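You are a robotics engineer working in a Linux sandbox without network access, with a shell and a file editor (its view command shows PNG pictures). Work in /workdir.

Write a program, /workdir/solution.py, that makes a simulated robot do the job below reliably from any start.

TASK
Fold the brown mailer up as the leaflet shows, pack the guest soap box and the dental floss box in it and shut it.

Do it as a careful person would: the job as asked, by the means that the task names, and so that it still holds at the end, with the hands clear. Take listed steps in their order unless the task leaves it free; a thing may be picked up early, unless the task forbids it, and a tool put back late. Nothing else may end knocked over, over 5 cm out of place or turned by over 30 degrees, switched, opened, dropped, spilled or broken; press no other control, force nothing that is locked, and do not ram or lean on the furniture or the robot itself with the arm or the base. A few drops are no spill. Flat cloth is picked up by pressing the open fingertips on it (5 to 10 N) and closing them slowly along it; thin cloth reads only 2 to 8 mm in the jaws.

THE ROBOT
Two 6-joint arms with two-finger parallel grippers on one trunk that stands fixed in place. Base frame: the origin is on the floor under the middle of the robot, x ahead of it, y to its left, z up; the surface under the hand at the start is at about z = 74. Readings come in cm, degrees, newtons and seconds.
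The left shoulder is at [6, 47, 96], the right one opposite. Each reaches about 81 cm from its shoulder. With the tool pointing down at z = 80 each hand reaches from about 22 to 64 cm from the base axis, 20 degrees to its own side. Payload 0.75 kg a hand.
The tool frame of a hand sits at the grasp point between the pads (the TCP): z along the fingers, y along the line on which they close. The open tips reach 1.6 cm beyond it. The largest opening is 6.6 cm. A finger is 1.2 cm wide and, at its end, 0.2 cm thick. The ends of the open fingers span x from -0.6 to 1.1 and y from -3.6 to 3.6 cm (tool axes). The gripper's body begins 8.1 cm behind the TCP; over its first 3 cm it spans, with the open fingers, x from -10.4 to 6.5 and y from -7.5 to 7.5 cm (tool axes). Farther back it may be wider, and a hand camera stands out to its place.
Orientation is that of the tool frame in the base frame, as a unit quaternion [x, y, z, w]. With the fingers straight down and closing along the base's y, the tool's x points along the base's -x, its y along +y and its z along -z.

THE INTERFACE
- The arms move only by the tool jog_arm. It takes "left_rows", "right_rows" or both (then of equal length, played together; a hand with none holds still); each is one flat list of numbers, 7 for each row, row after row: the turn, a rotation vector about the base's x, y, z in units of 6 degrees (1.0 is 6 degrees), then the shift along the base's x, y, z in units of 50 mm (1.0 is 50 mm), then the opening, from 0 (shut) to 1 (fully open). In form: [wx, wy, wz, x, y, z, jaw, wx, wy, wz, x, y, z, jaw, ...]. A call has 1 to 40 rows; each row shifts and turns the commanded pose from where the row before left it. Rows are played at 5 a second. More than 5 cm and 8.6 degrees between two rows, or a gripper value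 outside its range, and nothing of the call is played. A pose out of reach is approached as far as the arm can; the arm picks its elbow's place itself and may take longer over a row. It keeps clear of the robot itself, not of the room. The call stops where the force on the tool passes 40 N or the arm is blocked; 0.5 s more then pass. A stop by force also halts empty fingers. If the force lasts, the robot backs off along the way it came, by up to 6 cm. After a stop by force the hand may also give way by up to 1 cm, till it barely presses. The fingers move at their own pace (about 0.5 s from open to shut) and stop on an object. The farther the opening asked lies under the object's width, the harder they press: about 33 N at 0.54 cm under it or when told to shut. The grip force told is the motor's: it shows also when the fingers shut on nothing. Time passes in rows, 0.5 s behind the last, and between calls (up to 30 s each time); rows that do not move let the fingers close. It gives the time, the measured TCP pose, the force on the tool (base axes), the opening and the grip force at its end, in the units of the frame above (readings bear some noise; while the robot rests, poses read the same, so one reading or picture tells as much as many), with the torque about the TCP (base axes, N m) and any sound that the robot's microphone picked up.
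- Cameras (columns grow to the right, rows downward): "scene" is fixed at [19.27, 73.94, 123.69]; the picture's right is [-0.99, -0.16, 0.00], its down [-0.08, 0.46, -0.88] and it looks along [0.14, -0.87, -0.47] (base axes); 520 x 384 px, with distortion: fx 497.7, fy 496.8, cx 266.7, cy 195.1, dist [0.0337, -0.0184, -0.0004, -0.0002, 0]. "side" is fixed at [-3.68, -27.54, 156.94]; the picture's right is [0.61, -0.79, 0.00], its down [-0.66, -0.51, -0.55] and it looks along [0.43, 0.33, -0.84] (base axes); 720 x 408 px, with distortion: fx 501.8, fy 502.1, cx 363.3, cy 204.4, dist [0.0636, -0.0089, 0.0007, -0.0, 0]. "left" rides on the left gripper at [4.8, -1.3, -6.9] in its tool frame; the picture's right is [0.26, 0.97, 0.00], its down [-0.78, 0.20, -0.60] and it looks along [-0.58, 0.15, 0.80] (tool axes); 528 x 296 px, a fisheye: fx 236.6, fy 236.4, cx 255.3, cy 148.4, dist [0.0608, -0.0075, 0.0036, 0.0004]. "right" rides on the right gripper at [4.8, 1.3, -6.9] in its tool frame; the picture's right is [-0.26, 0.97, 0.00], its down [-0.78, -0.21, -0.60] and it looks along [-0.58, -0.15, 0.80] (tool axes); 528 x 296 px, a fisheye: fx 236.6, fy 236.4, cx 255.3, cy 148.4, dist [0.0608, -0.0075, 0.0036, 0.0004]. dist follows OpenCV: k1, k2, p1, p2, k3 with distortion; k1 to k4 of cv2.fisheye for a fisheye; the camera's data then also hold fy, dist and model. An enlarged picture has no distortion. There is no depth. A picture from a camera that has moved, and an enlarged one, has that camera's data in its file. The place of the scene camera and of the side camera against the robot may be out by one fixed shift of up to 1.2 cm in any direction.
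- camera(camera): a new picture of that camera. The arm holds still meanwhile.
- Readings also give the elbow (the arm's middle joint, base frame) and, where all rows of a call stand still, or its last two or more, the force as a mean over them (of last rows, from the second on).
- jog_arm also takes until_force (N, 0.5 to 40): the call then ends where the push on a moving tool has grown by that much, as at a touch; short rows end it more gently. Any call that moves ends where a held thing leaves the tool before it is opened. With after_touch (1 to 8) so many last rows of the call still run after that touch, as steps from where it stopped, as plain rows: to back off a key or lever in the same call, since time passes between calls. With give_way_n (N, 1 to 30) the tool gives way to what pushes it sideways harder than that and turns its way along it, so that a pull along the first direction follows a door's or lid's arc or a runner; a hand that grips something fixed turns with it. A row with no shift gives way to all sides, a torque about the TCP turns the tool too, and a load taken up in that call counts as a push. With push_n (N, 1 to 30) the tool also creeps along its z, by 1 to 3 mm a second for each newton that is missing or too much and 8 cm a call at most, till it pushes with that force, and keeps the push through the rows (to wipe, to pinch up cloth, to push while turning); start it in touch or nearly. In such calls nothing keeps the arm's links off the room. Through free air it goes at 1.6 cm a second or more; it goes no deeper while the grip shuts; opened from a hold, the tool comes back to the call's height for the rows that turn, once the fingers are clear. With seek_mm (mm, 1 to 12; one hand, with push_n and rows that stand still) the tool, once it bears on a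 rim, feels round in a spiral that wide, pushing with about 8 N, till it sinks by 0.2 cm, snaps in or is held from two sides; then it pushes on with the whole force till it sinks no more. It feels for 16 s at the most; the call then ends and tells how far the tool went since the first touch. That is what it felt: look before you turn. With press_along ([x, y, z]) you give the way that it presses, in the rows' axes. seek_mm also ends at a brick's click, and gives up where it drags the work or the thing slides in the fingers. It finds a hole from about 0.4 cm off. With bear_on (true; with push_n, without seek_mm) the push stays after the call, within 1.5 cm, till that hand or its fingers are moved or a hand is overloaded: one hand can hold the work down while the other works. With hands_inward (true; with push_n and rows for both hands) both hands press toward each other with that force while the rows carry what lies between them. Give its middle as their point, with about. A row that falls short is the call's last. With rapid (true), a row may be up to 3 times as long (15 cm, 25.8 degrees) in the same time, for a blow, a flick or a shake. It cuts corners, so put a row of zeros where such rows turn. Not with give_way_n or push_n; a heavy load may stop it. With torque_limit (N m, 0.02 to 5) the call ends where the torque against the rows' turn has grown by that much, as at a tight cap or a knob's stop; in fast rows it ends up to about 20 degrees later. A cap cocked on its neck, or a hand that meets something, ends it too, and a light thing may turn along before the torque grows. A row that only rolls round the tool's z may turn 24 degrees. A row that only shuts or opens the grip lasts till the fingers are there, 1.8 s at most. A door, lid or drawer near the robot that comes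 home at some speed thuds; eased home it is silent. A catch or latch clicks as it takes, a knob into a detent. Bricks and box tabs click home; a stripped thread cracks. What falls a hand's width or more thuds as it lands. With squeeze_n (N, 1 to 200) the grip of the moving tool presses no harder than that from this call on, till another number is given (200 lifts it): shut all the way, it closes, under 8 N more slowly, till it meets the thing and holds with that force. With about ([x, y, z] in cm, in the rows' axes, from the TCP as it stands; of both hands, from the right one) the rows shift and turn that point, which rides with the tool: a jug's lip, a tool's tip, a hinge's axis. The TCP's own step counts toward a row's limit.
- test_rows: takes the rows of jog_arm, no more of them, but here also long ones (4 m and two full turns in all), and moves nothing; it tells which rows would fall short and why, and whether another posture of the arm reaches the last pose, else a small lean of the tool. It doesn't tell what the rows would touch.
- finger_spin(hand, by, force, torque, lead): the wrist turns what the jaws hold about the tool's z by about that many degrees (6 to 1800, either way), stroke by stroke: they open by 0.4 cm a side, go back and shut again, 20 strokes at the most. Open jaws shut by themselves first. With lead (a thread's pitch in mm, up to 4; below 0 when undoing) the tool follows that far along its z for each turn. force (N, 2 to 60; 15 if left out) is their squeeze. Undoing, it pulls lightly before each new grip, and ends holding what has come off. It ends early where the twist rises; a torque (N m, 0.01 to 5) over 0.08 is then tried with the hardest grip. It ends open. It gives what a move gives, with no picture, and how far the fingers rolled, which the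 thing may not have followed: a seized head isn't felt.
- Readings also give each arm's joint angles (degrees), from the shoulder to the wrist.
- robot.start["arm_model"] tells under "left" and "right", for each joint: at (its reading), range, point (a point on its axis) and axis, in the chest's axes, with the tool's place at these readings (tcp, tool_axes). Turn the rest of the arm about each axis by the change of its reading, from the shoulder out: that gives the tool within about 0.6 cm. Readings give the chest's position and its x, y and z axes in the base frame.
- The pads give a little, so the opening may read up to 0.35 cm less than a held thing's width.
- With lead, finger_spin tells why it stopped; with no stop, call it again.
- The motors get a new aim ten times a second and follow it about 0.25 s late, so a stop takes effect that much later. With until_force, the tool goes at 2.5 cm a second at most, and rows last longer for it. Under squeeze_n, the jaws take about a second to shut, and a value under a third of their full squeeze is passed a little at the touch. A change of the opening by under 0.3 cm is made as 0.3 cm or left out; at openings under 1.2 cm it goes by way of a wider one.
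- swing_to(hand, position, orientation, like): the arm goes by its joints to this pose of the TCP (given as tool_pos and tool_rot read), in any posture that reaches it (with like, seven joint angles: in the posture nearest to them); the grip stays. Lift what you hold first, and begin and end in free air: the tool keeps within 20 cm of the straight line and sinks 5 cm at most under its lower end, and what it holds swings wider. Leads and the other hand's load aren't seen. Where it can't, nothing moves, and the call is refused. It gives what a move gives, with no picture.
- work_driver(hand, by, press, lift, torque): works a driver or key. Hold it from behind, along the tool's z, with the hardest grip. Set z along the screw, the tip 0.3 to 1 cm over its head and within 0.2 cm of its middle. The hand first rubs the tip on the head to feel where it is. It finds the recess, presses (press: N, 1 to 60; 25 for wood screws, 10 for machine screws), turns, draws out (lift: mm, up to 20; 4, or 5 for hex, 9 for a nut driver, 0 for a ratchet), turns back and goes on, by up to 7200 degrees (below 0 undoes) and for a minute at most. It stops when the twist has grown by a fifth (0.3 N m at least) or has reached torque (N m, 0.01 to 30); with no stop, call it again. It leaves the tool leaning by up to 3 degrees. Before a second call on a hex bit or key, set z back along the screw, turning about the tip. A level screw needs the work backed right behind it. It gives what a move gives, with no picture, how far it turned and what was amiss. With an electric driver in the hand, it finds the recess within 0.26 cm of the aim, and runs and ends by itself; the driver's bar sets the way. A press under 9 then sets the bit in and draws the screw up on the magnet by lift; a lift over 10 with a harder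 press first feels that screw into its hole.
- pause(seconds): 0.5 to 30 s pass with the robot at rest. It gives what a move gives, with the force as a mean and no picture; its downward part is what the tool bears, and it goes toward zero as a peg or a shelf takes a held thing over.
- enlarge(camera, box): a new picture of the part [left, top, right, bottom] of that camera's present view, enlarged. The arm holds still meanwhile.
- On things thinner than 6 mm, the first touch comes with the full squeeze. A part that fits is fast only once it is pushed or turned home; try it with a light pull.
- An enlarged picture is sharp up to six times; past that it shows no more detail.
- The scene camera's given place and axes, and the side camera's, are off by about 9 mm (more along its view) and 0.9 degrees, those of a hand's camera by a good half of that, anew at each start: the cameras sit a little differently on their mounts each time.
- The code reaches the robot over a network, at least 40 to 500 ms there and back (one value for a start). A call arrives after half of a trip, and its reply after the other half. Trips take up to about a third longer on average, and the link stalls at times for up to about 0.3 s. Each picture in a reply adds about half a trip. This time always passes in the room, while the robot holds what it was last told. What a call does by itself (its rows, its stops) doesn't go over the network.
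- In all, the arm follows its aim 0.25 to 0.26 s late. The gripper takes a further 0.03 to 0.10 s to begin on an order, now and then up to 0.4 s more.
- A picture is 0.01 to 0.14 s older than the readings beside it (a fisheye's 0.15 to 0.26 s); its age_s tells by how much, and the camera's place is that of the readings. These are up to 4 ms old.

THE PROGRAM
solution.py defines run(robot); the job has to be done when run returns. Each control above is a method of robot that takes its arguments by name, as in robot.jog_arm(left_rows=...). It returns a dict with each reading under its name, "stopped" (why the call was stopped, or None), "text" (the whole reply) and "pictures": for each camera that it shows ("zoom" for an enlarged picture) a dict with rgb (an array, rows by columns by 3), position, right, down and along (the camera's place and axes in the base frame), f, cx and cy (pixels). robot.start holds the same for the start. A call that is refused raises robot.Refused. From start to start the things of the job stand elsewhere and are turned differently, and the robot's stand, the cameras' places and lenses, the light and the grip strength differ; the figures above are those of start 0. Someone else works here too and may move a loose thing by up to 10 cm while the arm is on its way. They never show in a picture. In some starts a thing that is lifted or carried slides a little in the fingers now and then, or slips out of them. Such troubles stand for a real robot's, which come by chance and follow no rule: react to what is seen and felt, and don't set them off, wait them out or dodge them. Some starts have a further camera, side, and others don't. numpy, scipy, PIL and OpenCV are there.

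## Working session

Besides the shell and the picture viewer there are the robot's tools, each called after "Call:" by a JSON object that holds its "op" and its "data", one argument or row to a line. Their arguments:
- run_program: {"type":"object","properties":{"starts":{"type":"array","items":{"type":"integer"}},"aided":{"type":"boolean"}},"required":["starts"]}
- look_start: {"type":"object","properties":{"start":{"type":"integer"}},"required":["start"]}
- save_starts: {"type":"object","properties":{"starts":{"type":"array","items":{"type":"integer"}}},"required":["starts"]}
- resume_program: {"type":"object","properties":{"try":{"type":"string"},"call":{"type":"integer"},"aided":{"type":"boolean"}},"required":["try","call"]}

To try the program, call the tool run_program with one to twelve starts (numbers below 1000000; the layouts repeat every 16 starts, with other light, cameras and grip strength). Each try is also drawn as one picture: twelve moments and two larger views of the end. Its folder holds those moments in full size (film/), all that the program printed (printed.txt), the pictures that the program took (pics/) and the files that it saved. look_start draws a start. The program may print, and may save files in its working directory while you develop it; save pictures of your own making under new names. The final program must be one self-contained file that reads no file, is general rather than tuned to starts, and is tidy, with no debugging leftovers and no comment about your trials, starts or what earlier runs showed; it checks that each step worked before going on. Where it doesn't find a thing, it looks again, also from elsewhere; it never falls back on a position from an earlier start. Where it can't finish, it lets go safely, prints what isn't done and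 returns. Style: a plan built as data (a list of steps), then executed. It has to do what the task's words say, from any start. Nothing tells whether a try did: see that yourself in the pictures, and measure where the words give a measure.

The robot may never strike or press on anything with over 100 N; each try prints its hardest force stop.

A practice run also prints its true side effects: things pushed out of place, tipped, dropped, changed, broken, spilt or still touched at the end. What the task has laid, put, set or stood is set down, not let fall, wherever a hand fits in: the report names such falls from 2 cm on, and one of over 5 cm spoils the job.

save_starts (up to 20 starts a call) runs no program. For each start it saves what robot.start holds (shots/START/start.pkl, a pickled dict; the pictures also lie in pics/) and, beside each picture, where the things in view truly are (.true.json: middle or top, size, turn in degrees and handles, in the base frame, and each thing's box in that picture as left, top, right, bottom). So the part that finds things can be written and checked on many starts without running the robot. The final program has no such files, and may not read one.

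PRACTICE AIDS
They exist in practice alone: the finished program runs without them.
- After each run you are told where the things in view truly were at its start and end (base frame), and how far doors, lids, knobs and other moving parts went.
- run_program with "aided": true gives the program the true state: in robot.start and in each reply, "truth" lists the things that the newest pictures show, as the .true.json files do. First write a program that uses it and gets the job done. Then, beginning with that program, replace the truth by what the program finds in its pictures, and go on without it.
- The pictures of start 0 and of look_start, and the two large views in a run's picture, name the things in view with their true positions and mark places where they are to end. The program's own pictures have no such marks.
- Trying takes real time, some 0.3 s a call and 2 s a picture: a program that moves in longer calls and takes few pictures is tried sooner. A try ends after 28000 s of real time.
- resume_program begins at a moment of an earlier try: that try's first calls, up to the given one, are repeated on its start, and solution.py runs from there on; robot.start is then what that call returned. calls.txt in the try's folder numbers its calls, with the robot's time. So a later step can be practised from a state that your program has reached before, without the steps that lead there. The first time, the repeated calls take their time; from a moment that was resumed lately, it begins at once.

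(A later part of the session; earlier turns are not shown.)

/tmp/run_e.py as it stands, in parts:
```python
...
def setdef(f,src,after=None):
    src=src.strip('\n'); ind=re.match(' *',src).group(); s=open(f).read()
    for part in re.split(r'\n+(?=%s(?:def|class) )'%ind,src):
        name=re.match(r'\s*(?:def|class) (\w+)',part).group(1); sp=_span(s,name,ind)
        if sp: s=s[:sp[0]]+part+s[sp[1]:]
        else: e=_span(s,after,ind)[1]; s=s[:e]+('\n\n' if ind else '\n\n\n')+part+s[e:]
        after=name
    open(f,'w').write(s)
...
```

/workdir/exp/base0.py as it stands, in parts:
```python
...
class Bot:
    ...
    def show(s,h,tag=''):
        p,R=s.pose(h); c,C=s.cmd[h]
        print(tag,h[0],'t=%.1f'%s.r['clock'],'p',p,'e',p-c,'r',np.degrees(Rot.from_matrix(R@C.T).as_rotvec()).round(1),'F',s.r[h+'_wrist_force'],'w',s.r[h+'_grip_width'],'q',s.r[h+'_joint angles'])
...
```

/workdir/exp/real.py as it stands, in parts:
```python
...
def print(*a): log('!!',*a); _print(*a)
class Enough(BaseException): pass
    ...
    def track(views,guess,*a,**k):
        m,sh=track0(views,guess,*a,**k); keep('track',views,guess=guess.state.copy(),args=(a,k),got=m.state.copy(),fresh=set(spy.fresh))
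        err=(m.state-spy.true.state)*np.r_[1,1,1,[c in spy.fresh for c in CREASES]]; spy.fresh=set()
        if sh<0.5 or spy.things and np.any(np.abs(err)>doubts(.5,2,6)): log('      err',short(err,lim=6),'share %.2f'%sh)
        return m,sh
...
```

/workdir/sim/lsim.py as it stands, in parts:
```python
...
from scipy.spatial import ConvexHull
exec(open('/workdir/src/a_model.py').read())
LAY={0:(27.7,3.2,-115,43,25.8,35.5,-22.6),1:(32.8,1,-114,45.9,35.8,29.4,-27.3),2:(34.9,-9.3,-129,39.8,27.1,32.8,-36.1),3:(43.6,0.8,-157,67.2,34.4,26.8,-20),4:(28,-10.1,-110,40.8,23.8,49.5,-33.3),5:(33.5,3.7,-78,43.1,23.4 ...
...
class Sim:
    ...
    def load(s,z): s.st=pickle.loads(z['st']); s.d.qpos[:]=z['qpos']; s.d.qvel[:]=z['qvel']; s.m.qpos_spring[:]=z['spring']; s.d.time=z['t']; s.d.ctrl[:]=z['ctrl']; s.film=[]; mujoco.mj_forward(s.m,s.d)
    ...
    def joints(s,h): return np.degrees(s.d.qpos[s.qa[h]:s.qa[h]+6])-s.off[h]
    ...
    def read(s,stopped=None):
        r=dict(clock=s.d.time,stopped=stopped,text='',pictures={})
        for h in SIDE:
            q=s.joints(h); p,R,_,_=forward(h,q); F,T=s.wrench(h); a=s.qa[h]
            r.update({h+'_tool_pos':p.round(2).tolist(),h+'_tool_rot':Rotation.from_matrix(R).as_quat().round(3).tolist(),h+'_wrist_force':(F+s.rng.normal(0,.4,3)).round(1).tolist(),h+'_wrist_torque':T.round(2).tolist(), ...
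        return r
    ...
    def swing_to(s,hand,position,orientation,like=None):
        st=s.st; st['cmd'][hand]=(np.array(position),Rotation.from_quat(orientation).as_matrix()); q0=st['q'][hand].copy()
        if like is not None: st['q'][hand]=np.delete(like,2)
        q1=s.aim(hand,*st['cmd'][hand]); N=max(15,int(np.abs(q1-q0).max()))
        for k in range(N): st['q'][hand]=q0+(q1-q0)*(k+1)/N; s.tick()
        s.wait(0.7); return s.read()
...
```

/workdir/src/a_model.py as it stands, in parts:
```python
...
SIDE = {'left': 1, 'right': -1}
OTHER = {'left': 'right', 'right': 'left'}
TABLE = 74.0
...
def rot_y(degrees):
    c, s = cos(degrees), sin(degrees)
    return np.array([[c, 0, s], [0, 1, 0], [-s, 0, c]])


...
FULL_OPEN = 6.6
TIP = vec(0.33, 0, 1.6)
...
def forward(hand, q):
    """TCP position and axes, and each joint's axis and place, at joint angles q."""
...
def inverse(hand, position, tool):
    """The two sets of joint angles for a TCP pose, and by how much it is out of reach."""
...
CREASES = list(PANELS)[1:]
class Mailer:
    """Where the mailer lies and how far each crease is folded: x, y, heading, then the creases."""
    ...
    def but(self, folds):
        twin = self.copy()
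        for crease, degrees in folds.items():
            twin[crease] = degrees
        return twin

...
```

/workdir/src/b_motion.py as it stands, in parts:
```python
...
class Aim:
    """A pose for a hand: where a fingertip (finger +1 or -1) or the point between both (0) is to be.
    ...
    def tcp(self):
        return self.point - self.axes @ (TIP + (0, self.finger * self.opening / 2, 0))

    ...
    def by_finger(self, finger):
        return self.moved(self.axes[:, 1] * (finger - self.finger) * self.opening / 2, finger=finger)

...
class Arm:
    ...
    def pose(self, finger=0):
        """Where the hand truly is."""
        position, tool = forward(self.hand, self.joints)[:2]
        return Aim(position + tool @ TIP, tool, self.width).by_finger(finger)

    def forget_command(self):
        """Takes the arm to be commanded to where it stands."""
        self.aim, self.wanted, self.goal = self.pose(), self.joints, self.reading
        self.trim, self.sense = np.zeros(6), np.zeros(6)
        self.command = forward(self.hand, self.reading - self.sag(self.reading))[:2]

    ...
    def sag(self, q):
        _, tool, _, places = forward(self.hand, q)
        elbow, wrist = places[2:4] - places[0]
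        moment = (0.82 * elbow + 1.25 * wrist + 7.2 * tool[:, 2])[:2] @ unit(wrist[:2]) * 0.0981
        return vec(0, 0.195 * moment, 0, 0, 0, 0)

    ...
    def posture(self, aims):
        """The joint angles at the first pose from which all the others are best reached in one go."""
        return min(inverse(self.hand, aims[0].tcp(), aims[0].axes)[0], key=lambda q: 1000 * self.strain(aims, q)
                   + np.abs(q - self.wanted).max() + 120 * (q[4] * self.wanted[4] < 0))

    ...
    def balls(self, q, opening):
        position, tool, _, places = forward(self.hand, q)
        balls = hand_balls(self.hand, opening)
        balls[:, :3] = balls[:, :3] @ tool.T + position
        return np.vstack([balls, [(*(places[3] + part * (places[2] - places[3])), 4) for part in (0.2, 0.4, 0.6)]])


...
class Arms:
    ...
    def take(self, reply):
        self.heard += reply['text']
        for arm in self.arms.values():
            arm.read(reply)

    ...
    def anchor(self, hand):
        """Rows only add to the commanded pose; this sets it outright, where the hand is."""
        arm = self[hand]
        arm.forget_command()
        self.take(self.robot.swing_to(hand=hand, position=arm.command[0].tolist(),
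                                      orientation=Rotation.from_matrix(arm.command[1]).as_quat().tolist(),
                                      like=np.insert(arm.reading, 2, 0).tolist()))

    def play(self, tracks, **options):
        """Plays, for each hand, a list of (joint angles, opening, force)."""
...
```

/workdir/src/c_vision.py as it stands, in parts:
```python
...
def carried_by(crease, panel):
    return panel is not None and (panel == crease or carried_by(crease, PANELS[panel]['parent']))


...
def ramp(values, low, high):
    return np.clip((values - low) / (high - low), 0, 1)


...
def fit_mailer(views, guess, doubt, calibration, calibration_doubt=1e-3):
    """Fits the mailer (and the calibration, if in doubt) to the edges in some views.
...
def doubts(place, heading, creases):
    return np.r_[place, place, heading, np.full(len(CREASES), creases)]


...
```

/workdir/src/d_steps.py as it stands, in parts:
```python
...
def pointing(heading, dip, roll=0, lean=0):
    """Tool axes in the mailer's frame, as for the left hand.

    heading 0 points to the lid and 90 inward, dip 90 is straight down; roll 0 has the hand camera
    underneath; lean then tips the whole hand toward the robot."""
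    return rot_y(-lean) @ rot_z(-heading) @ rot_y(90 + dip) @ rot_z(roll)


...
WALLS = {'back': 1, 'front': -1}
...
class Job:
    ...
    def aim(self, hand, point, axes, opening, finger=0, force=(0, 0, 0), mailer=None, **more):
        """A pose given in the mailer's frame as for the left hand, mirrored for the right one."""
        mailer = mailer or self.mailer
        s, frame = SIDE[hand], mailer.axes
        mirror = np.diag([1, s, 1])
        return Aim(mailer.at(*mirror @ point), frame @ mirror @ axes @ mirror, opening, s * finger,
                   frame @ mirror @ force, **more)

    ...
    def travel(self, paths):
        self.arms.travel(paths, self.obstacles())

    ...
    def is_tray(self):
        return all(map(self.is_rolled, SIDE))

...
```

View /workdir/view/a.png

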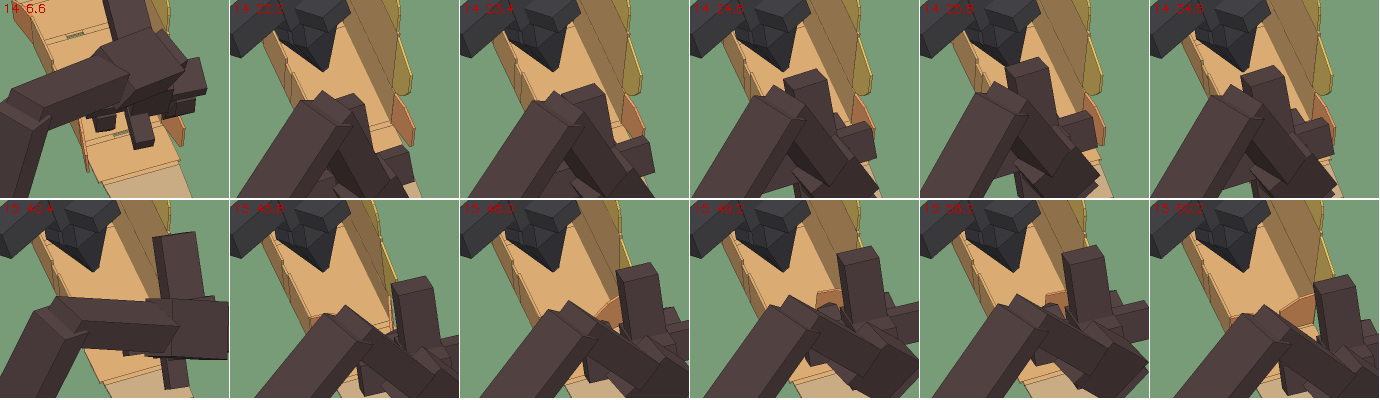

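```bash
cd /workdir && export OMP_NUM_THREADS=1 && tools/e <<'EOF'
setdef(B,'''    def anchor(self, hand, q=None):
        """Rows only add to the commanded pose; this sets it outright, by the joints: to q or to where the hand is."""
        arm = self[hand]
        arm.forget_command(q)
        self.take(self.robot.swing_to(hand=hand, position=arm.command[0].tolist(),
                                      orientation=Rotation.from_matrix(arm.command[1]).as_quat().tolist(),
                                      like=np.insert(arm.goal, 2, 0).tolist()))
''')
setdef(B,'''    def forget_command(self, q=None):
        """Takes the arm to be commanded to true joint angles q, or to where it stands."""
        self.wanted = self.joints if q is None else q
        self.aim, self.goal = self.pose(q=self.wanted), self.wanted - self.offsets
        self.trim, self.sense = np.zeros(6), np.zeros(6)
        self.command = forward(self.hand, self.goal - self.sag(self.goal))[:2]
''')
setdef(B,'''    def pose(self, finger=0, q=None):
        """Where the hand truly is, or would be at joint angles q."""
        position, tool = forward(self.hand, self.joints if q is None else q)[:2]
        return Aim(position + tool @ TIP, tool, self.width).by_finger(finger)
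''')
sub(B,'''        position, tool = forward(self.hand, self.wanted)[:2]
        self.aim = Aim(position + tool @ TIP, tool, self.aim.opening)
''','''        self.aim = self.pose(q=self.wanted)
''')
setdef(B,'''    def travel(self, paths, obstacles):
        """Takes hands through free air to the first pose of their paths; in turn if they would meet on the way."""
        goals = {hand: self[hand].posture(path) for hand, path in paths.items()}

        def way(hand, other_at):
            near = np.vstack([obstacles, self[OTHER[hand]].balls(other_at, self[OTHER[hand]].aim.opening)])
            return self.route(hand, goals[hand], paths[hand][0].opening, near)

        def gap(legs):
            at, gaps = {hand: self[hand].wanted for hand in SIDE}, [1.5]
            for leg in legs:
                for k in range(max(map(len, leg.values()))):
                    at.update({hand: route[min(k, len(route) - 1)] for hand, route in leg.items()})
                    gaps.append(apart(*(self[hand].balls(at[hand], FULL_OPEN) for hand in SIDE)).min())
            return min(gaps)

        choices = [[{hand: way(hand, goals.get(OTHER[hand], self[OTHER[hand]].wanted)) for hand in paths}]]
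        if len(paths) == 2 and gap(choices[0]) < 1.5:
            choices += [[{hand: way(hand, self[OTHER[hand]].wanted)}, {OTHER[hand]: choices[0][0][OTHER[hand]]}]
                        for hand in SIDE]
        for leg in max(choices, key=gap):
            self.cross(leg, {hand: path[0].opening for hand, path in paths.items()})
        for hand, path in paths.items():
            self[hand].aim = path[0]

    def cross(self, routes, openings):
        """Plays joint paths; where a wrist passes through straight, which rows cannot steer, it goes by its joints."""
        while routes:
            count = min((k for route in routes.values() for k, q in enumerate(route) if abs(q[4]) < 10), default=999)
            for hand in routes:
                self[hand].trim = np.zeros(6)
            if count:
                self.play({hand: [(q, openings[hand], np.zeros(3)) for q in route[:count]] for hand, route in routes.items()})
            routes = {hand: route[count:] for hand, route in routes.items() if route[count:]}
            for hand, route in list(routes.items()):
                if abs(route[0][4]) < 10:
                    past = min([k for k, q in enumerate(route) if abs(q[4]) >= 10] + [len(route) - 1, 4])
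                    self.anchor(hand, route[past])
                    routes[hand] = route[past + 1:]
            routes = {hand: route for hand, route in routes.items() if route}
''')
setdef(B,'''def apart(balls, others):
    """For each of some balls, the gap to the nearest of some others."""
    return (np.linalg.norm(balls[:, None, :3] - others[None, :, :3], axis=2) - others[:, 3]).min(1) - balls[:, 3]


def clearance(balls, others):
    """The least gap between some balls and other balls, the table and the robot's own deck."""
    deck = np.hypot(np.maximum(balls[:, 0] - 17.5, 0), np.maximum(balls[:, 2] - 84.5, 0))
    return min(apart(balls, others).min(), (np.minimum(deck, balls[:, 2] - TABLE) - balls[:, 3]).min())
''') if 0 else None
sub(B,'''def clearance(balls, others):
    """The least gap between some balls and other balls, the table and the robot's own deck."""
    gaps = np.linalg.norm(balls[:, None, :3] - others[None, :, :3], axis=2) - others[:, 3]
''','''def apart(balls, others):
    """For each of some balls, the gap to the nearest of some others."""
    return (np.linalg.norm(balls[:, None, :3] - others[None, :, :3], axis=2) - others[:, 3]).min(1) - balls[:, 3]


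def clearance(balls, others):
    """The least gap between some balls and other balls, the table and the robot's own deck."""
''')
sub(B,"    return (np.minimum.reduce([gaps.min(1), deck, balls[:, 2] - TABLE]) - balls[:, 3]).min()","    return min(apart(balls, others).min(), (np.minimum(deck, balls[:, 2] - TABLE) - balls[:, 3]).min())")
sub(V,'''        apart = np.linalg.norm(self.pixels[:, None] - self.pixels, axis=2)''','''        gaps = np.linalg.norm(self.pixels[:, None] - self.pixels, axis=2)''')
sub(V,"ramp(apart, 4, 1)","ramp(gaps, 4, 1)")
sub(V,'''    def track(self, views, guess, unsure=()):
        """The mailer as it is seen, given how it is expected and which of its parts may be otherwise."""
        def fitted(start):
            mailer, _, share = fit_mailer(views, start, doubts(0.6, 3, 4), self.calibration)
''','''    def track(self, views, guess, unsure=(), hidden=()):
        """The mailer as it is seen, given how it is expected, which parts may be otherwise and which do not show."""
        doubt = doubts(0.6, 3, [0.3 if crease in hidden else 4 for crease in CREASES])

        def fitted(start):
            mailer, _, share = fit_mailer(views, start, doubt, self.calibration)
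''')
sub(D,'''        if self.is_tray():
            self.mailer = self.mailer.but({crease: 89 for crease in CREASES if not carried_by('lid', crease)})
''','''        hidden = [crease for crease in CREASES if not carried_by('lid', crease)
                  and (self.is_tray() or crease.split()[0] in self.holds)]
        if self.is_tray():
            self.mailer = self.mailer.but({crease: 89 for crease in hidden})
''')
sub(D,"self.eyes.track(views, self.mailer, unsure)","self.eyes.track(views, self.mailer, unsure, set(hidden) - set(WALLS))")
sub(D,"        self.mailer[hand + ' inner'] = 12\n","        self.mailer[hand + ' outer'] = 8\n")
sub(D,"(Job.is_curled, hand), [hand + ' inner'], 6)","(Job.is_curled, hand), [hand + ' outer'], 6)")
sub(D,"self.mailer[wall] > 83.5","self.mailer[wall] > 80")
EOF
cat sim/full.py | tail -32
```

```text
        p['rgb']=np.clip(cv2.GaussianBlur(im.reshape(H,W,3),(0,0),.7)+s.rng.normal(0,1.5,(H,W,3)),0,255).astype(np.uint8)
        s.wait(0.2); return {**s.read(),'pictures':{camera:p}}
    def tick(s):
        super().tick(); q=np.degrees(s.d.qpos[s.ha])
        for h in SIDE:
            i=[CREASES.index(f'{h} {n}') for n in ROLL]
            if h not in s.latched and q[i[0]]>83 and q[i[1]]>78 and q[i[1:]].sum()>174: s.latched+=(h,); s.said+='heard: click\n'
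            if h in s.latched: s.m.qpos_spring[s.ha[i]]=np.pi/2; s.m.jnt_stiffness[s.hj[i]]=s.k0[i]*20
        if s.move and s.d.time>s.move[1]:
            n,_,dx,dy,dh=s.move; s.move=None; a=s.m.joint(n).qposadr[0]; s.d.qpos[a:a+2]+=(dx/100,dy/100); mujoco.mju_mulQuat(s.d.qpos[a+3:a+7],vec(cos(dh/2),0,0,sin(dh/2)),s.d.qpos[a+3:a+7].copy()); print('   MOVED',n)
        for n in('soap','floss'):
            a=s.m.joint(n).qposadr[0]
            if s.slip and s.d.qpos[a+2]*100>74.9+s.slip: s.slip=0; s.d.qpos[a+2]-=.009; s.d.qpos[a]-=.045; print('   SLIP',n)
    def read(s,stopped=None): r=super().read(stopped); r['text'],s.said=s.said,''; return r
    def jog_arm(s,until_force=None,**k): return super().jog_arm(**k)
kw={k:eval('dict(%s)'%v if k=='init' else v) for k,v in(x.split('=',1) for x in args[2:])}; own={k:kw.pop(k,None) for k in('move','slip','init','last','film','t','view','half')}
sim=Full(int(args[0]),int(args[1]),**kw); sim.move,sim.slip=own['move'],own['slip']; att=Job.attempt; shown=[np.zeros(3+len(CREASES))]; W=[p.words for p in make_plan()]
if own['init']:
    dev.setup(sim,own['init'])
    def survey(j):
        j.mailer.state=sim.truth(); j.room=np.full(GRID.shape[:2],20,np.float32); j.places={'blank':vec(33,0,0),'box':vec(41,0,0)}; j.clicked={h for h in SIDE if j.mailer[h+' outer']>80}; j.packed={n:0 for n in GOODS if kw.get('packed')}
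        j.goods={n:Good(n,(*sim.item(n.split()[1])[:2],TABLE),0) for n in GOODS}
    Job.survey=survey
def attempt(j,st):
    if W.index(st.words)>(own['last'] or 99): raise KeyboardInterrupt
    sim.tag=str(sim.calls); att(j,st); t=sim.truth(); ch=np.abs(t-shown[0])>3.5; shown[0]=np.where(ch,t,shown[0]); err=j.mailer.state-t; err[3:]*=np.abs(err[3:])>8
    bad=['%s/%s %.0f'%(k[1],k[2],v[1]) for k,v in sim.events.items() if k[0]==sim.tag and('STOP' in k or 'LIMIT' in k[2] or (not any('finger' in x for x in k) and v[1]>3) or 'leaflet' in k or 'platform' in k)]
    print(st.words.replace('the ',''),'t%.0f'%sim.d.time,dev.short(np.r_[t[:3],(t*ch)[3:]]),*[sim.item(n) for n in('soap','floss') if n in st.words],'ERR '+dev.short(err) if np.any(np.abs(err)>doubts(.6,3,8)) else '',*bad,'' if st.done[0](j,*st.done[1:]) else 'UNDONE',flush=True)
Job.attempt=attempt
try: run(sim)
except KeyboardInterrupt: pass
if own['film']: dev.film(sim,own['film'],np.reshape(own['view'] or (200,30),(-1,2)),t=own['t'],half=own['half'] or 17)
```

```bash
cd /workdir && export OMP_NUM_THREADS=1 && (python3 sim/full.py 0 1 > /tmp/a.txt 2>&1 & python3 sim/full.py 10 2 > /tmp/b.txt 2>&1; wait); cut -c1-200 /tmp/a.txt; echo; cut -c1-200 /tmp/b.txt
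```

```text
find mailer t34 M 27.7 3.2 -25 |   left_hand/right_hand 16 
slide guest soap box aside t52 M 27.7 3.2 -25 |  [43.  28.9 74.9 84.5  0. ]  UNDONE
slide guest soap box aside t68 M 27.7 3.2 -25 |  [42.9 32.8 74.9 83.7  0. ]  
slide dental floss box aside t84 M 27.7 3.2 -25 |  [ 35.4 -26.8  74.8  17.3   0. ]  UNDONE
slide dental floss box aside t99 M 27.7 3.2 -25 |  [ 35.1 -32.5  74.8  21.7   0. ]  
line mailer up t111 M 30.2 0.6 -9 |   UNDONE
line mailer up t122 M 30.9 0.2 -2 |   
lift left back ear t149 M 31.0 0.3 -2 | lbe=21  
lift right back ear t177 M 30.9 0.0 -2 | rbe=25  
lift back wall t216 M 29.9 0.2 0 | back=28  
stand back wall up t248 M 41.6 -0.3 0 | back=81 lbe=-11 rbe=-11  
lift left front ear t284 M 41.6 -0.2 1 | lfe=18  
square back wall t317 M 41.7 0.1 -1 |   
lift right front ear t353 M 41.7 0.1 -1 | rfe=20  
Trouble with "lift the front wall": stopped in row 7 (left hand): the force on the tool passed its limit
lift front wall t375 M 41.5 0.4 -2 |   STOP/stopped in row 7 (left hand): th 40 UNDONE
Trouble with "lift the front wall": stopped in row 7 (right hand): the force on the tool passed its limit
lift front wall t392 M 41.5 0.4 -2 |   STOP/stopped in row 7 (right hand): t 40 UNDONE
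lift front wall t421 M 41.7 0.4 0 | front=29 lfe=21  left inner/left_hand 23 right inner/right_hand 9 
stand front wall up t456 M 41.1 -0.4 -2 | front=84 lfe=-11 rfe=-9  
turn right front ear in t490 M 41.1 -0.3 -2 | rfe=83  
turn right back ear in t513 M 41.1 -0.3 -2 | rbe=84  
lift right side t533 M 41.1 -0.3 -2 | ri=14 ERR M 0.0 -0.0 0 | ri=-11 
turn left front ear in t570 M 40.9 -0.0 -2 | lfe=82 ERR M 0.0 -0.0 -0 | ri=-11 
turn left back ear in t593 M 40.9 -0.1 -3 | lbe=81 ERR M 0.0 0.0 -0 | ri=-11 
lift left side t613 M 40.9 -0.1 -2 | li=13 ERR M -0.0 0.0 -0 | li=-10 ri=-11 
Trouble with "roll the left side in": stopped in row 2 (left hand): the force on the tool passed its limit
roll left side in t655 M 40.7 -0.8 -3 | lo=46 lt=37 li=30 ERR M -0.0 0.0 0 | lt=-13 li=11 STOP/stopped in row 2 (left hand): th 40 UNDONE
Trouble with "roll the left side in": stopped in row 4 (left hand): the force on the tool passed its limit
roll left side in t694 M 40.4 -1.2 -2 |  ERR M -0.0 0.0 0 | lt=-12 li=11 STOP/stopped in row 4 (left hand): th 40 UNDONE
Trouble with "roll the left side in": stopped in row 4 (left hand): the force on the tool passed its limit
roll left side in t733 M 40.0 -1.5 -2 |  ERR M -0.0 0.0 0 | lt=-11 li=10 STOP/stopped in row 4 (left hand): th 40 UNDONE
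Trouble with "roll the left side in": stopped in row 4 (left hand): the force on the tool passed its limit
roll left side in t772 M 39.6 -1.8 -2 |  ERR M -0.0 -0.0 0 | lt=-11 li=10 STOP/stopped in row 4 (left hand): th 40 UNDONE
Trouble with "roll the left side in": stopped in row 3 (left hand): the force on the tool passed its limit
roll left side in t810 M 39.3 -2.0 -1 |  ERR M 0.0 -0.0 -0 | lt=-10 li=9 STOP/stopped in row 3 (left hand): th 40 UNDONE
Not done: roll the left side in, roll the right side in, pack the guest soap box, pack the dental floss box, fold the tuck flap, bend the wings, square the wings, lower the lid, shut the lid

find mailer t34 M 32.9 -10.9 36 |   left_hand/right_hand 16 
slide guest soap box aside t49 M 32.9 -10.9 36 |  [42.1 31.1 74.9 24.3  0. ]  
line mailer up t60 M 32.8 -0.5 8 |   UNDONE
line mailer up t71 M 33.1 0.1 0 |   
lift left back ear t98 M 33.3 0.3 -0 | lbe=26  
lift right back ear t126 M 33.1 -0.2 -0 | rbe=19  
lift back wall t160 M 32.3 -0.0 -0 | back=28  
stand back wall up t197 M 41.4 -0.3 -0 | back=83 lbe=-9 rbe=-11  
lift left front ear t233 M 41.5 -0.1 -0 | lfe=23  
lift right front ear t271 M 41.3 -0.4 0 | rfe=20  
lift front wall t304 M 41.6 -0.7 1 | front=29  right inner/right_hand 20 left inner/left_hand 24 
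stand front wall up t337 M 41.0 -0.3 0 | front=85 lfe=-10 rfe=-12  
turn right front ear in t369 M 41.3 -0.3 1 | rfe=86  
turn right back ear in t392 M 41.3 -0.3 1 | rbe=87  
lift right side t412 M 41.2 -0.2 1 | ri=19 ERR M 0.0 -0.0 0 | ri=-16 
turn left front ear in t448 M 41.4 0.2 0 | lfe=86 ERR M 0.0 -0.0 -0 | ri=-15 
turn left back ear in t470 M 41.4 0.1 -0 | lbe=87 ERR M 0.0 -0.0 -0 | ri=-15 
lift left side t491 M 41.3 -0.1 0 | li=16 ERR M -0.0 -0.0 -0 | li=-12 ri=-15 
Trouble with "roll the left side in": stopped in row 4 (left hand): the force on the tool passed its limit
roll left side in t533 M 41.6 -1.3 -1 | lo=29 lt=31 li=36 ERR M 0.0 -0.0 -0 | rt=9 ri=-10 STOP/stopped in row 4 (left hand): th 40 UNDONE
roll left side in t576 M 40.9 -1.9 -0 | lfe=82 ERR M -0.1 -0.1 -0 | rt=9 ri=-10 UNDONE
roll left side in t606 M 40.6 -2.2 0 | lfe=48 lo=8 ERR M -0.1 -0.1 -0 | lfe=32 rt=9 ri=-10 UNDONE
roll left side in t635 M 40.6 -2.7 1 | lfe=3 ERR M 0.1 -0.9 0 | lfe=77 lo=12 lt=50 li=49 rt=9 ri=-10 UNDONE
line mailer up t654 M 41.0 0.0 0 |  ERR M 0.0 -0.0 -0 | lfe=75 lt=54 li=54 rt=9 ri=-9 
roll left side in t692 M 40.2 -0.4 1 | back=34 lid=33 tuck=6 lfe=-5 lt=14 rfe=69 ERR M -0.0 0.1 -0 | back=24 lid=-41 lfe=84 rfe=14 rw=-11 rt=9 ri=-9 left_hand/lid 4 left_hand/tuck 27 UNDONE
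line mailer up t712 M 33.0 0.0 -0 | rfe=75 ERR M 0.1 0.0 -0 | lfe=84 rt=9 ri=-9 
stand back wall up t749 M 37.4 -0.4 2 |  ERR M -0.6 -0.1 0 | back=-33 lfe=85 rt=19 UNDONE
line mailer up t760 M 32.9 0.0 1 |  ERR M 0.1 -0.0 -0 | lfe=86 rt=11 
stand back wall up t792 M 37.4 -0.2 2 |  ERR M -0.6 -0.1 0 | back=-33 lfe=84 rt=20 UNDONE
line mailer up t803 M 33.0 -0.1 -0 |  ERR M 0.1 -0.0 -0 | lfe=84 rt=12 
stand back wall up t835 M 37.1 -0.5 2 |  ERR M 0.1 -0.0 -0 | lfe=81 rt=9 ri=-9 UNDONE
line mailer up t845 M 33.1 0.1 1 |  ERR M 0.1 -0.0 -0 | lfe=81 rt=9 ri=-9 
Not done: stand the back wall up, roll the left side in, roll the right side in, pack the guest soap box, pack the dental floss box, fold the tuck flap, bend the wings, square the wings, shut the lid
```

```bash
cd /workdir && export OMP_NUM_THREADS=1 && python3 - <<'EOF'
import pickle,sys
exec(open('/workdir/src/a_model.py').read())
for run in('056_start1','056_start6'):
    R=pickle.load(open(f'/workdir/runs/{run}/views.pkl','rb'))
    out=[]
    for r in R:
        if r['kind']=='track' and r['step']>=16 and r['step']<=22:
            f=lambda h:'/'.join('%.0f'%r['true'][3+CREASES.index(h+' '+n)] for n in('outer','top','inner'))
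            out.append('%d:%s,%s'%(r['step'],f('left'),f('right')))
    print(run,'  '.join(out))
EOF
python3 sim/dev.py 20 20 init=back=85,front=85,be=85,fe=84,i=14,x=41 seeds=6;python3 sim/dev.py 20 20 init=back=85,front=85,be=85,fe=84,o=8,x=41 seeds=6;  python3 sim/dev.py 20 20 init=back=85,front=85,be=85,fe=84,o=8,x=41 noise=0 save=0 film=18 view=180,3 half=11 at=0,13,6
```

```text
056_start1 16:0/0/0,4/1/1  17:0/0/0,4/1/1  17:0/0/0,4/1/1  18:0/0/0,4/1/1  19:6/1/1,4/1/1  20:6/1/1,4/1/1  20:46/43/61,4/1/1  20:90/90/89,4/1/1  21:90/90/89,4/1/1  21:90/90/89,90/80/99  22:90/90/89,90/80/99  22:90/90/89,90/80/99
056_start6 16:1/0/0,5/1/1  17:0/0/0,5/1/1  17:0/0/0,5/1/1  18:0/0/0,5/1/1  19:5/1/1,5/1/1  16:5/1/1,5/1/1  16:5/1/1,8/1/1  19:5/1/1,8/1/1  19:13/-0/1,8/1/1  20:13/1/1,8/1/1  20:47/41/61,8/1/1  20:48/41/62,8/1/1
FAILED 20 Bumped('stopped in row 1 (left hand): the force on the tool passed its limit')
1 k1.51 f1.09 c0.60 t0.54 M 41.9 1.2 0 | front=88 back=87 lbe=89 lfe=89 lo=89 lt=45 li=116 rbe=84 rfe=84 ri=12 
2 k1.36 f0.89 c0.83 t0.35 M 41.5 -0.5 2 | front=86 back=86 lbe=87 lfe=87 lo=50 lt=43 li=57 rbe=85 rfe=82 ri=14 
3 k1.25 f0.87 c0.83 t0.46 M 40.2 -0.9 1 | front=87 back=87 lbe=105 lfe=87 lo=72 lt=69 li=45 rbe=81 rfe=83 ri=14 20/STOP/stopped in row 1 (left
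4 k1.77 f0.95 c0.89 t0.35 M 40.5 -0.3 -3 | front=86 back=86 lbe=87 lfe=84 lo=49 lt=51 li=35 rbe=86 rfe=83 ri=15 
5 k1.68 f1.04 c0.73 t0.39 M 39.5 -1.7 1 | front=81 back=83 lbe=84 lfe=81 li=12 rbe=83 rfe=83 ri=15 
6 k1.52 f0.90 c0.68 t0.41 M 41.1 0.6 2 | front=87 back=86 lbe=86 lfe=84 lo=52 lt=55 li=36 rbe=87 rfe=84 ri=15 
1 k1.51 f1.09 c0.60 t0.54 M 41.9 -1.9 -1 | front=86 back=88 lbe=86 lfe=82 lo=8 rbe=84 rfe=84 ro=6 
2 k1.36 f0.89 c0.83 t0.35 M 41.6 -0.5 2 | front=86 back=86 lbe=86 lfe=86 lo=50 lt=47 li=57 rbe=85 rfe=82 ro=8 
3 k1.25 f0.87 c0.83 t0.46 M 39.5 -1.8 2 | front=87 back=85 lbe=86 lfe=85 lo=47 lt=45 li=52 rbe=81 rfe=83 ro=8 
4 k1.77 f0.95 c0.89 t0.35 M 40.8 -0.6 -3 | front=86 back=86 lbe=89 lfe=89 lo=89 lt=89 li=91 rbe=86 rfe=83 ro=9 
5 k1.68 f1.04 c0.73 t0.39 M 39.8 -0.5 1 | front=87 back=84 lbe=84 lfe=83 lo=6 lt=12 rbe=83 rfe=84 ro=9 
6 k1.52 f0.90 c0.68 t0.41 M 41.5 0.1 2 | front=86 back=85 lbe=89 lfe=89 lo=89 lt=89 li=91 rbe=87 rfe=84 ro=8 
20 roll the left side in t=38 M 40.7 -0.4 0 | front=86 back=85 lbe=89 lfe=89 lo=89 lt=87 li=93 rbe=85 rfe=84 ro=8
     max  li=102 |     front/Rf 49N@11; L inner/Lf 17N@21; L outer/Lf 18N@30; front/Lf 5N@31
```

View /workdir/view/a.png

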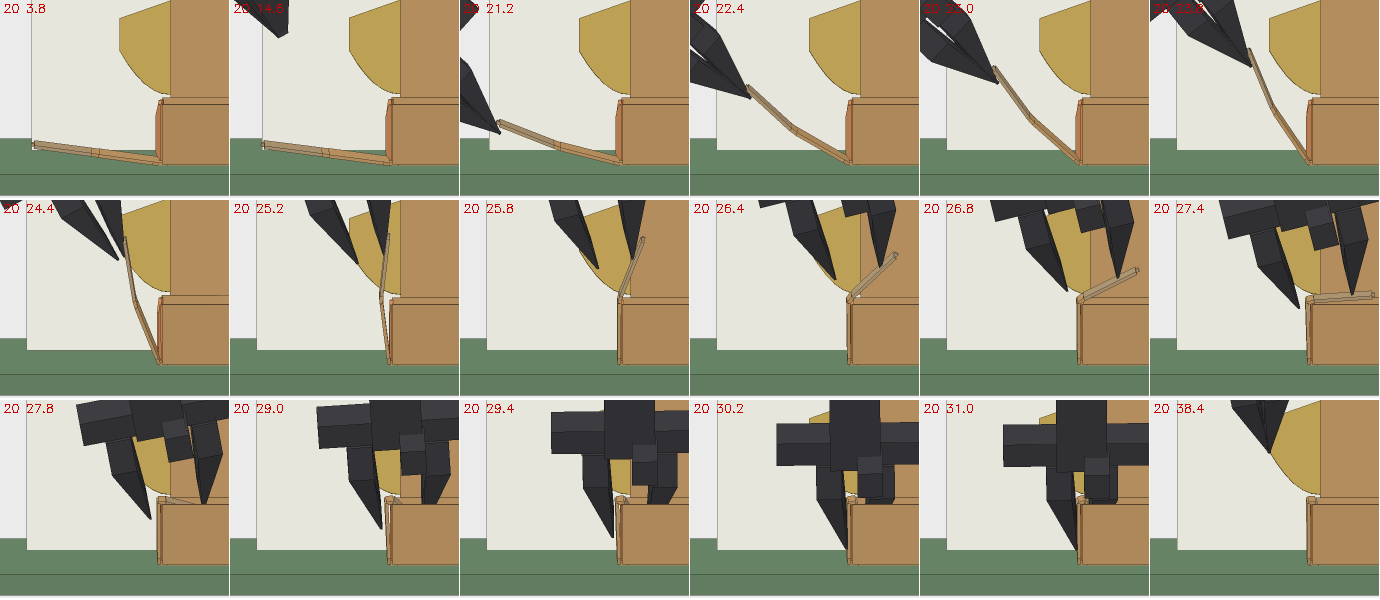

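```bash
cd /workdir && export OMP_NUM_THREADS=1 && python3 - <<'EOF'
for f in('a_model','b_motion','c_vision','d_steps'): exec(open(f'/workdir/src/{f}.py').read())
np.set_printoptions(precision=0,suppress=True)
m=Mailer(41,0,0)
for roll,lean,sg in((-90,25,-1),(90,12,1)):
  for v,z,dip in((22,0.5,33),(9,10,33),(17,7,48),(9,10,74),(5,6,76),(5,3,90),(8.2,.7,90)):
    ax=pointing(90,dip,roll)@rot_y(sg*lean*(dip>60)); a=Aim(m.at(-.5,v,z),ax,3,-1)
    sets,short=inverse('left',a.tcp(),a.axes); print(roll,v,z,dip,ax[:,2].round(2).tolist(),*sets,short)
EOF
```

```text
-90 22 0.5 33 [0.0, -0.84, -0.54] [ 10.  44. 116.  87.  56. -66.] [ 10.  44. 116. -93. -56. 114.] 0.0
-90 9 10 33 [0.0, -0.84, -0.54] [ 29.  33. 109.  88.  47. -43.] [ 29.  33. 109. -92. -47. 137.] 0.0
-90 17 7 48 [0.0, -0.67, -0.74] [ 23.  28. 114.  68.  42. -32.] [  23.   28.  114. -112.  -42.  148.] 0.0
-90 9 10 74 [0.42, -0.25, -0.87] [ 50.  23. 106. -23.  25.  73.] [  50.   23.  106.  157.  -25. -107.] 0.0
-90 5 6 76 [0.42, -0.22, -0.88] [ 54.  32.  98. -28.  27.  80.] [  54.   32.   98.  152.  -27. -100.] 0.0
-90 5 3 90 [0.42, -0.0, -0.91] [ 58.  41.  87. -31.  43.  79.] [  58.   41.   87.  149.  -43. -101.] 0.0
-90 8.2 0.7 90 [0.42, -0.0, -0.91] [ 55.  40.  94. -36.  37.  83.] [ 55.  40.  94. 144. -37. -97.] 0.0
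90 22 0.5 33 [0.0, -0.84, -0.54] [ 13.  40. 118.  88.  55. 117.] [ 13.  40. 118. -92. -55. -63.] 0.0
90 9 10 33 [0.0, -0.84, -0.54] [ 31.  29. 109.  87.  46. 143.] [ 31.  29. 109. -93. -46. -37.] 0.0
90 17 7 48 [0.0, -0.67, -0.74] [ 26.  25. 113.  66.  41. 154.] [  26.   25.  113. -114.  -41.  -26.] 0.0
90 9 10 74 [0.21, -0.27, -0.94] [  49.   27.   93.    2.   40. -131.] [  49.   27.   93. -178.  -40.   49.] 0.0
90 5 6 76 [0.21, -0.24, -0.95] [  52.   37.   84.   -2.   40. -125.] [ 52.  37.  84. 178. -40.  55.] 0.0
90 5 3 90 [0.21, -0.0, -0.98] [  56.   47.   70.  -12.   56. -118.] [ 56.  47.  70. 168. -56.  62.] 0.0
90 8.2 0.7 90 [0.21, -0.0, -0.98] [  54.   45.   80.  -13.   49. -118.] [ 54.  45.  80. 167. -49.  62.] 0.0
```

```bash
cd /workdir && export OMP_NUM_THREADS=1 && python3 - <<'EOF'
import pickle,sys,glob
exec(open('/workdir/src/a_model.py').read())
for d in sorted(glob.glob('/workdir/runs/0[45]*/views.pkl')):
    R=pickle.load(open(d,'rb'))
    out=[];last=None
    for r in R:
        if r['kind']=='track' and max(r['true'][3+CREASES.index(h+' outer')] for h in SIDE)>30:
            f=lambda h:'/'.join('%.0f'%r['true'][3+CREASES.index(h+' '+n)] for n in('outer','top','inner'))
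            s=(f('left'),f('right'))
            if s!=last: out.append('%d:%s,%s b%.0f f%.0f'%(r['step'],*s,r['true'][4],r['true'][3]))
            last=s
    if out: print(d.split('/')[-2],'  '.join(out))
EOF
```

```text
046_start1 17:51/43/62,5/1/1 b80 f75
048_start1 17:43/40/72,5/1/1 b82 f90
051_start1 17:90/94/85,5/1/1 b89 f88
052_start1 18:90/94/85,90/89/90 b90 f89
053_start1 19:90/94/85,90/89/90 b90 f89
054_start1 19:90/94/85,90/89/90 b90 f89
056_start1 20:46/43/61,4/1/1 b84 f86  20:90/90/89,4/1/1 b89 f88  21:90/90/89,90/80/99 b89 f89  24:90/90/89,83/71/99 b89 f90  24:90/90/89,87/78/99 b90 f88  25:90/90/89,90/80/99 b90 f89  27:90/90/89,90/82/98 b90 f89  28:90/90/89,90/82/97 b91 f89
056_start6 20:47/41/61,8/1/1 b83 f86  20:48/41/62,8/1/1 b85 f86
```

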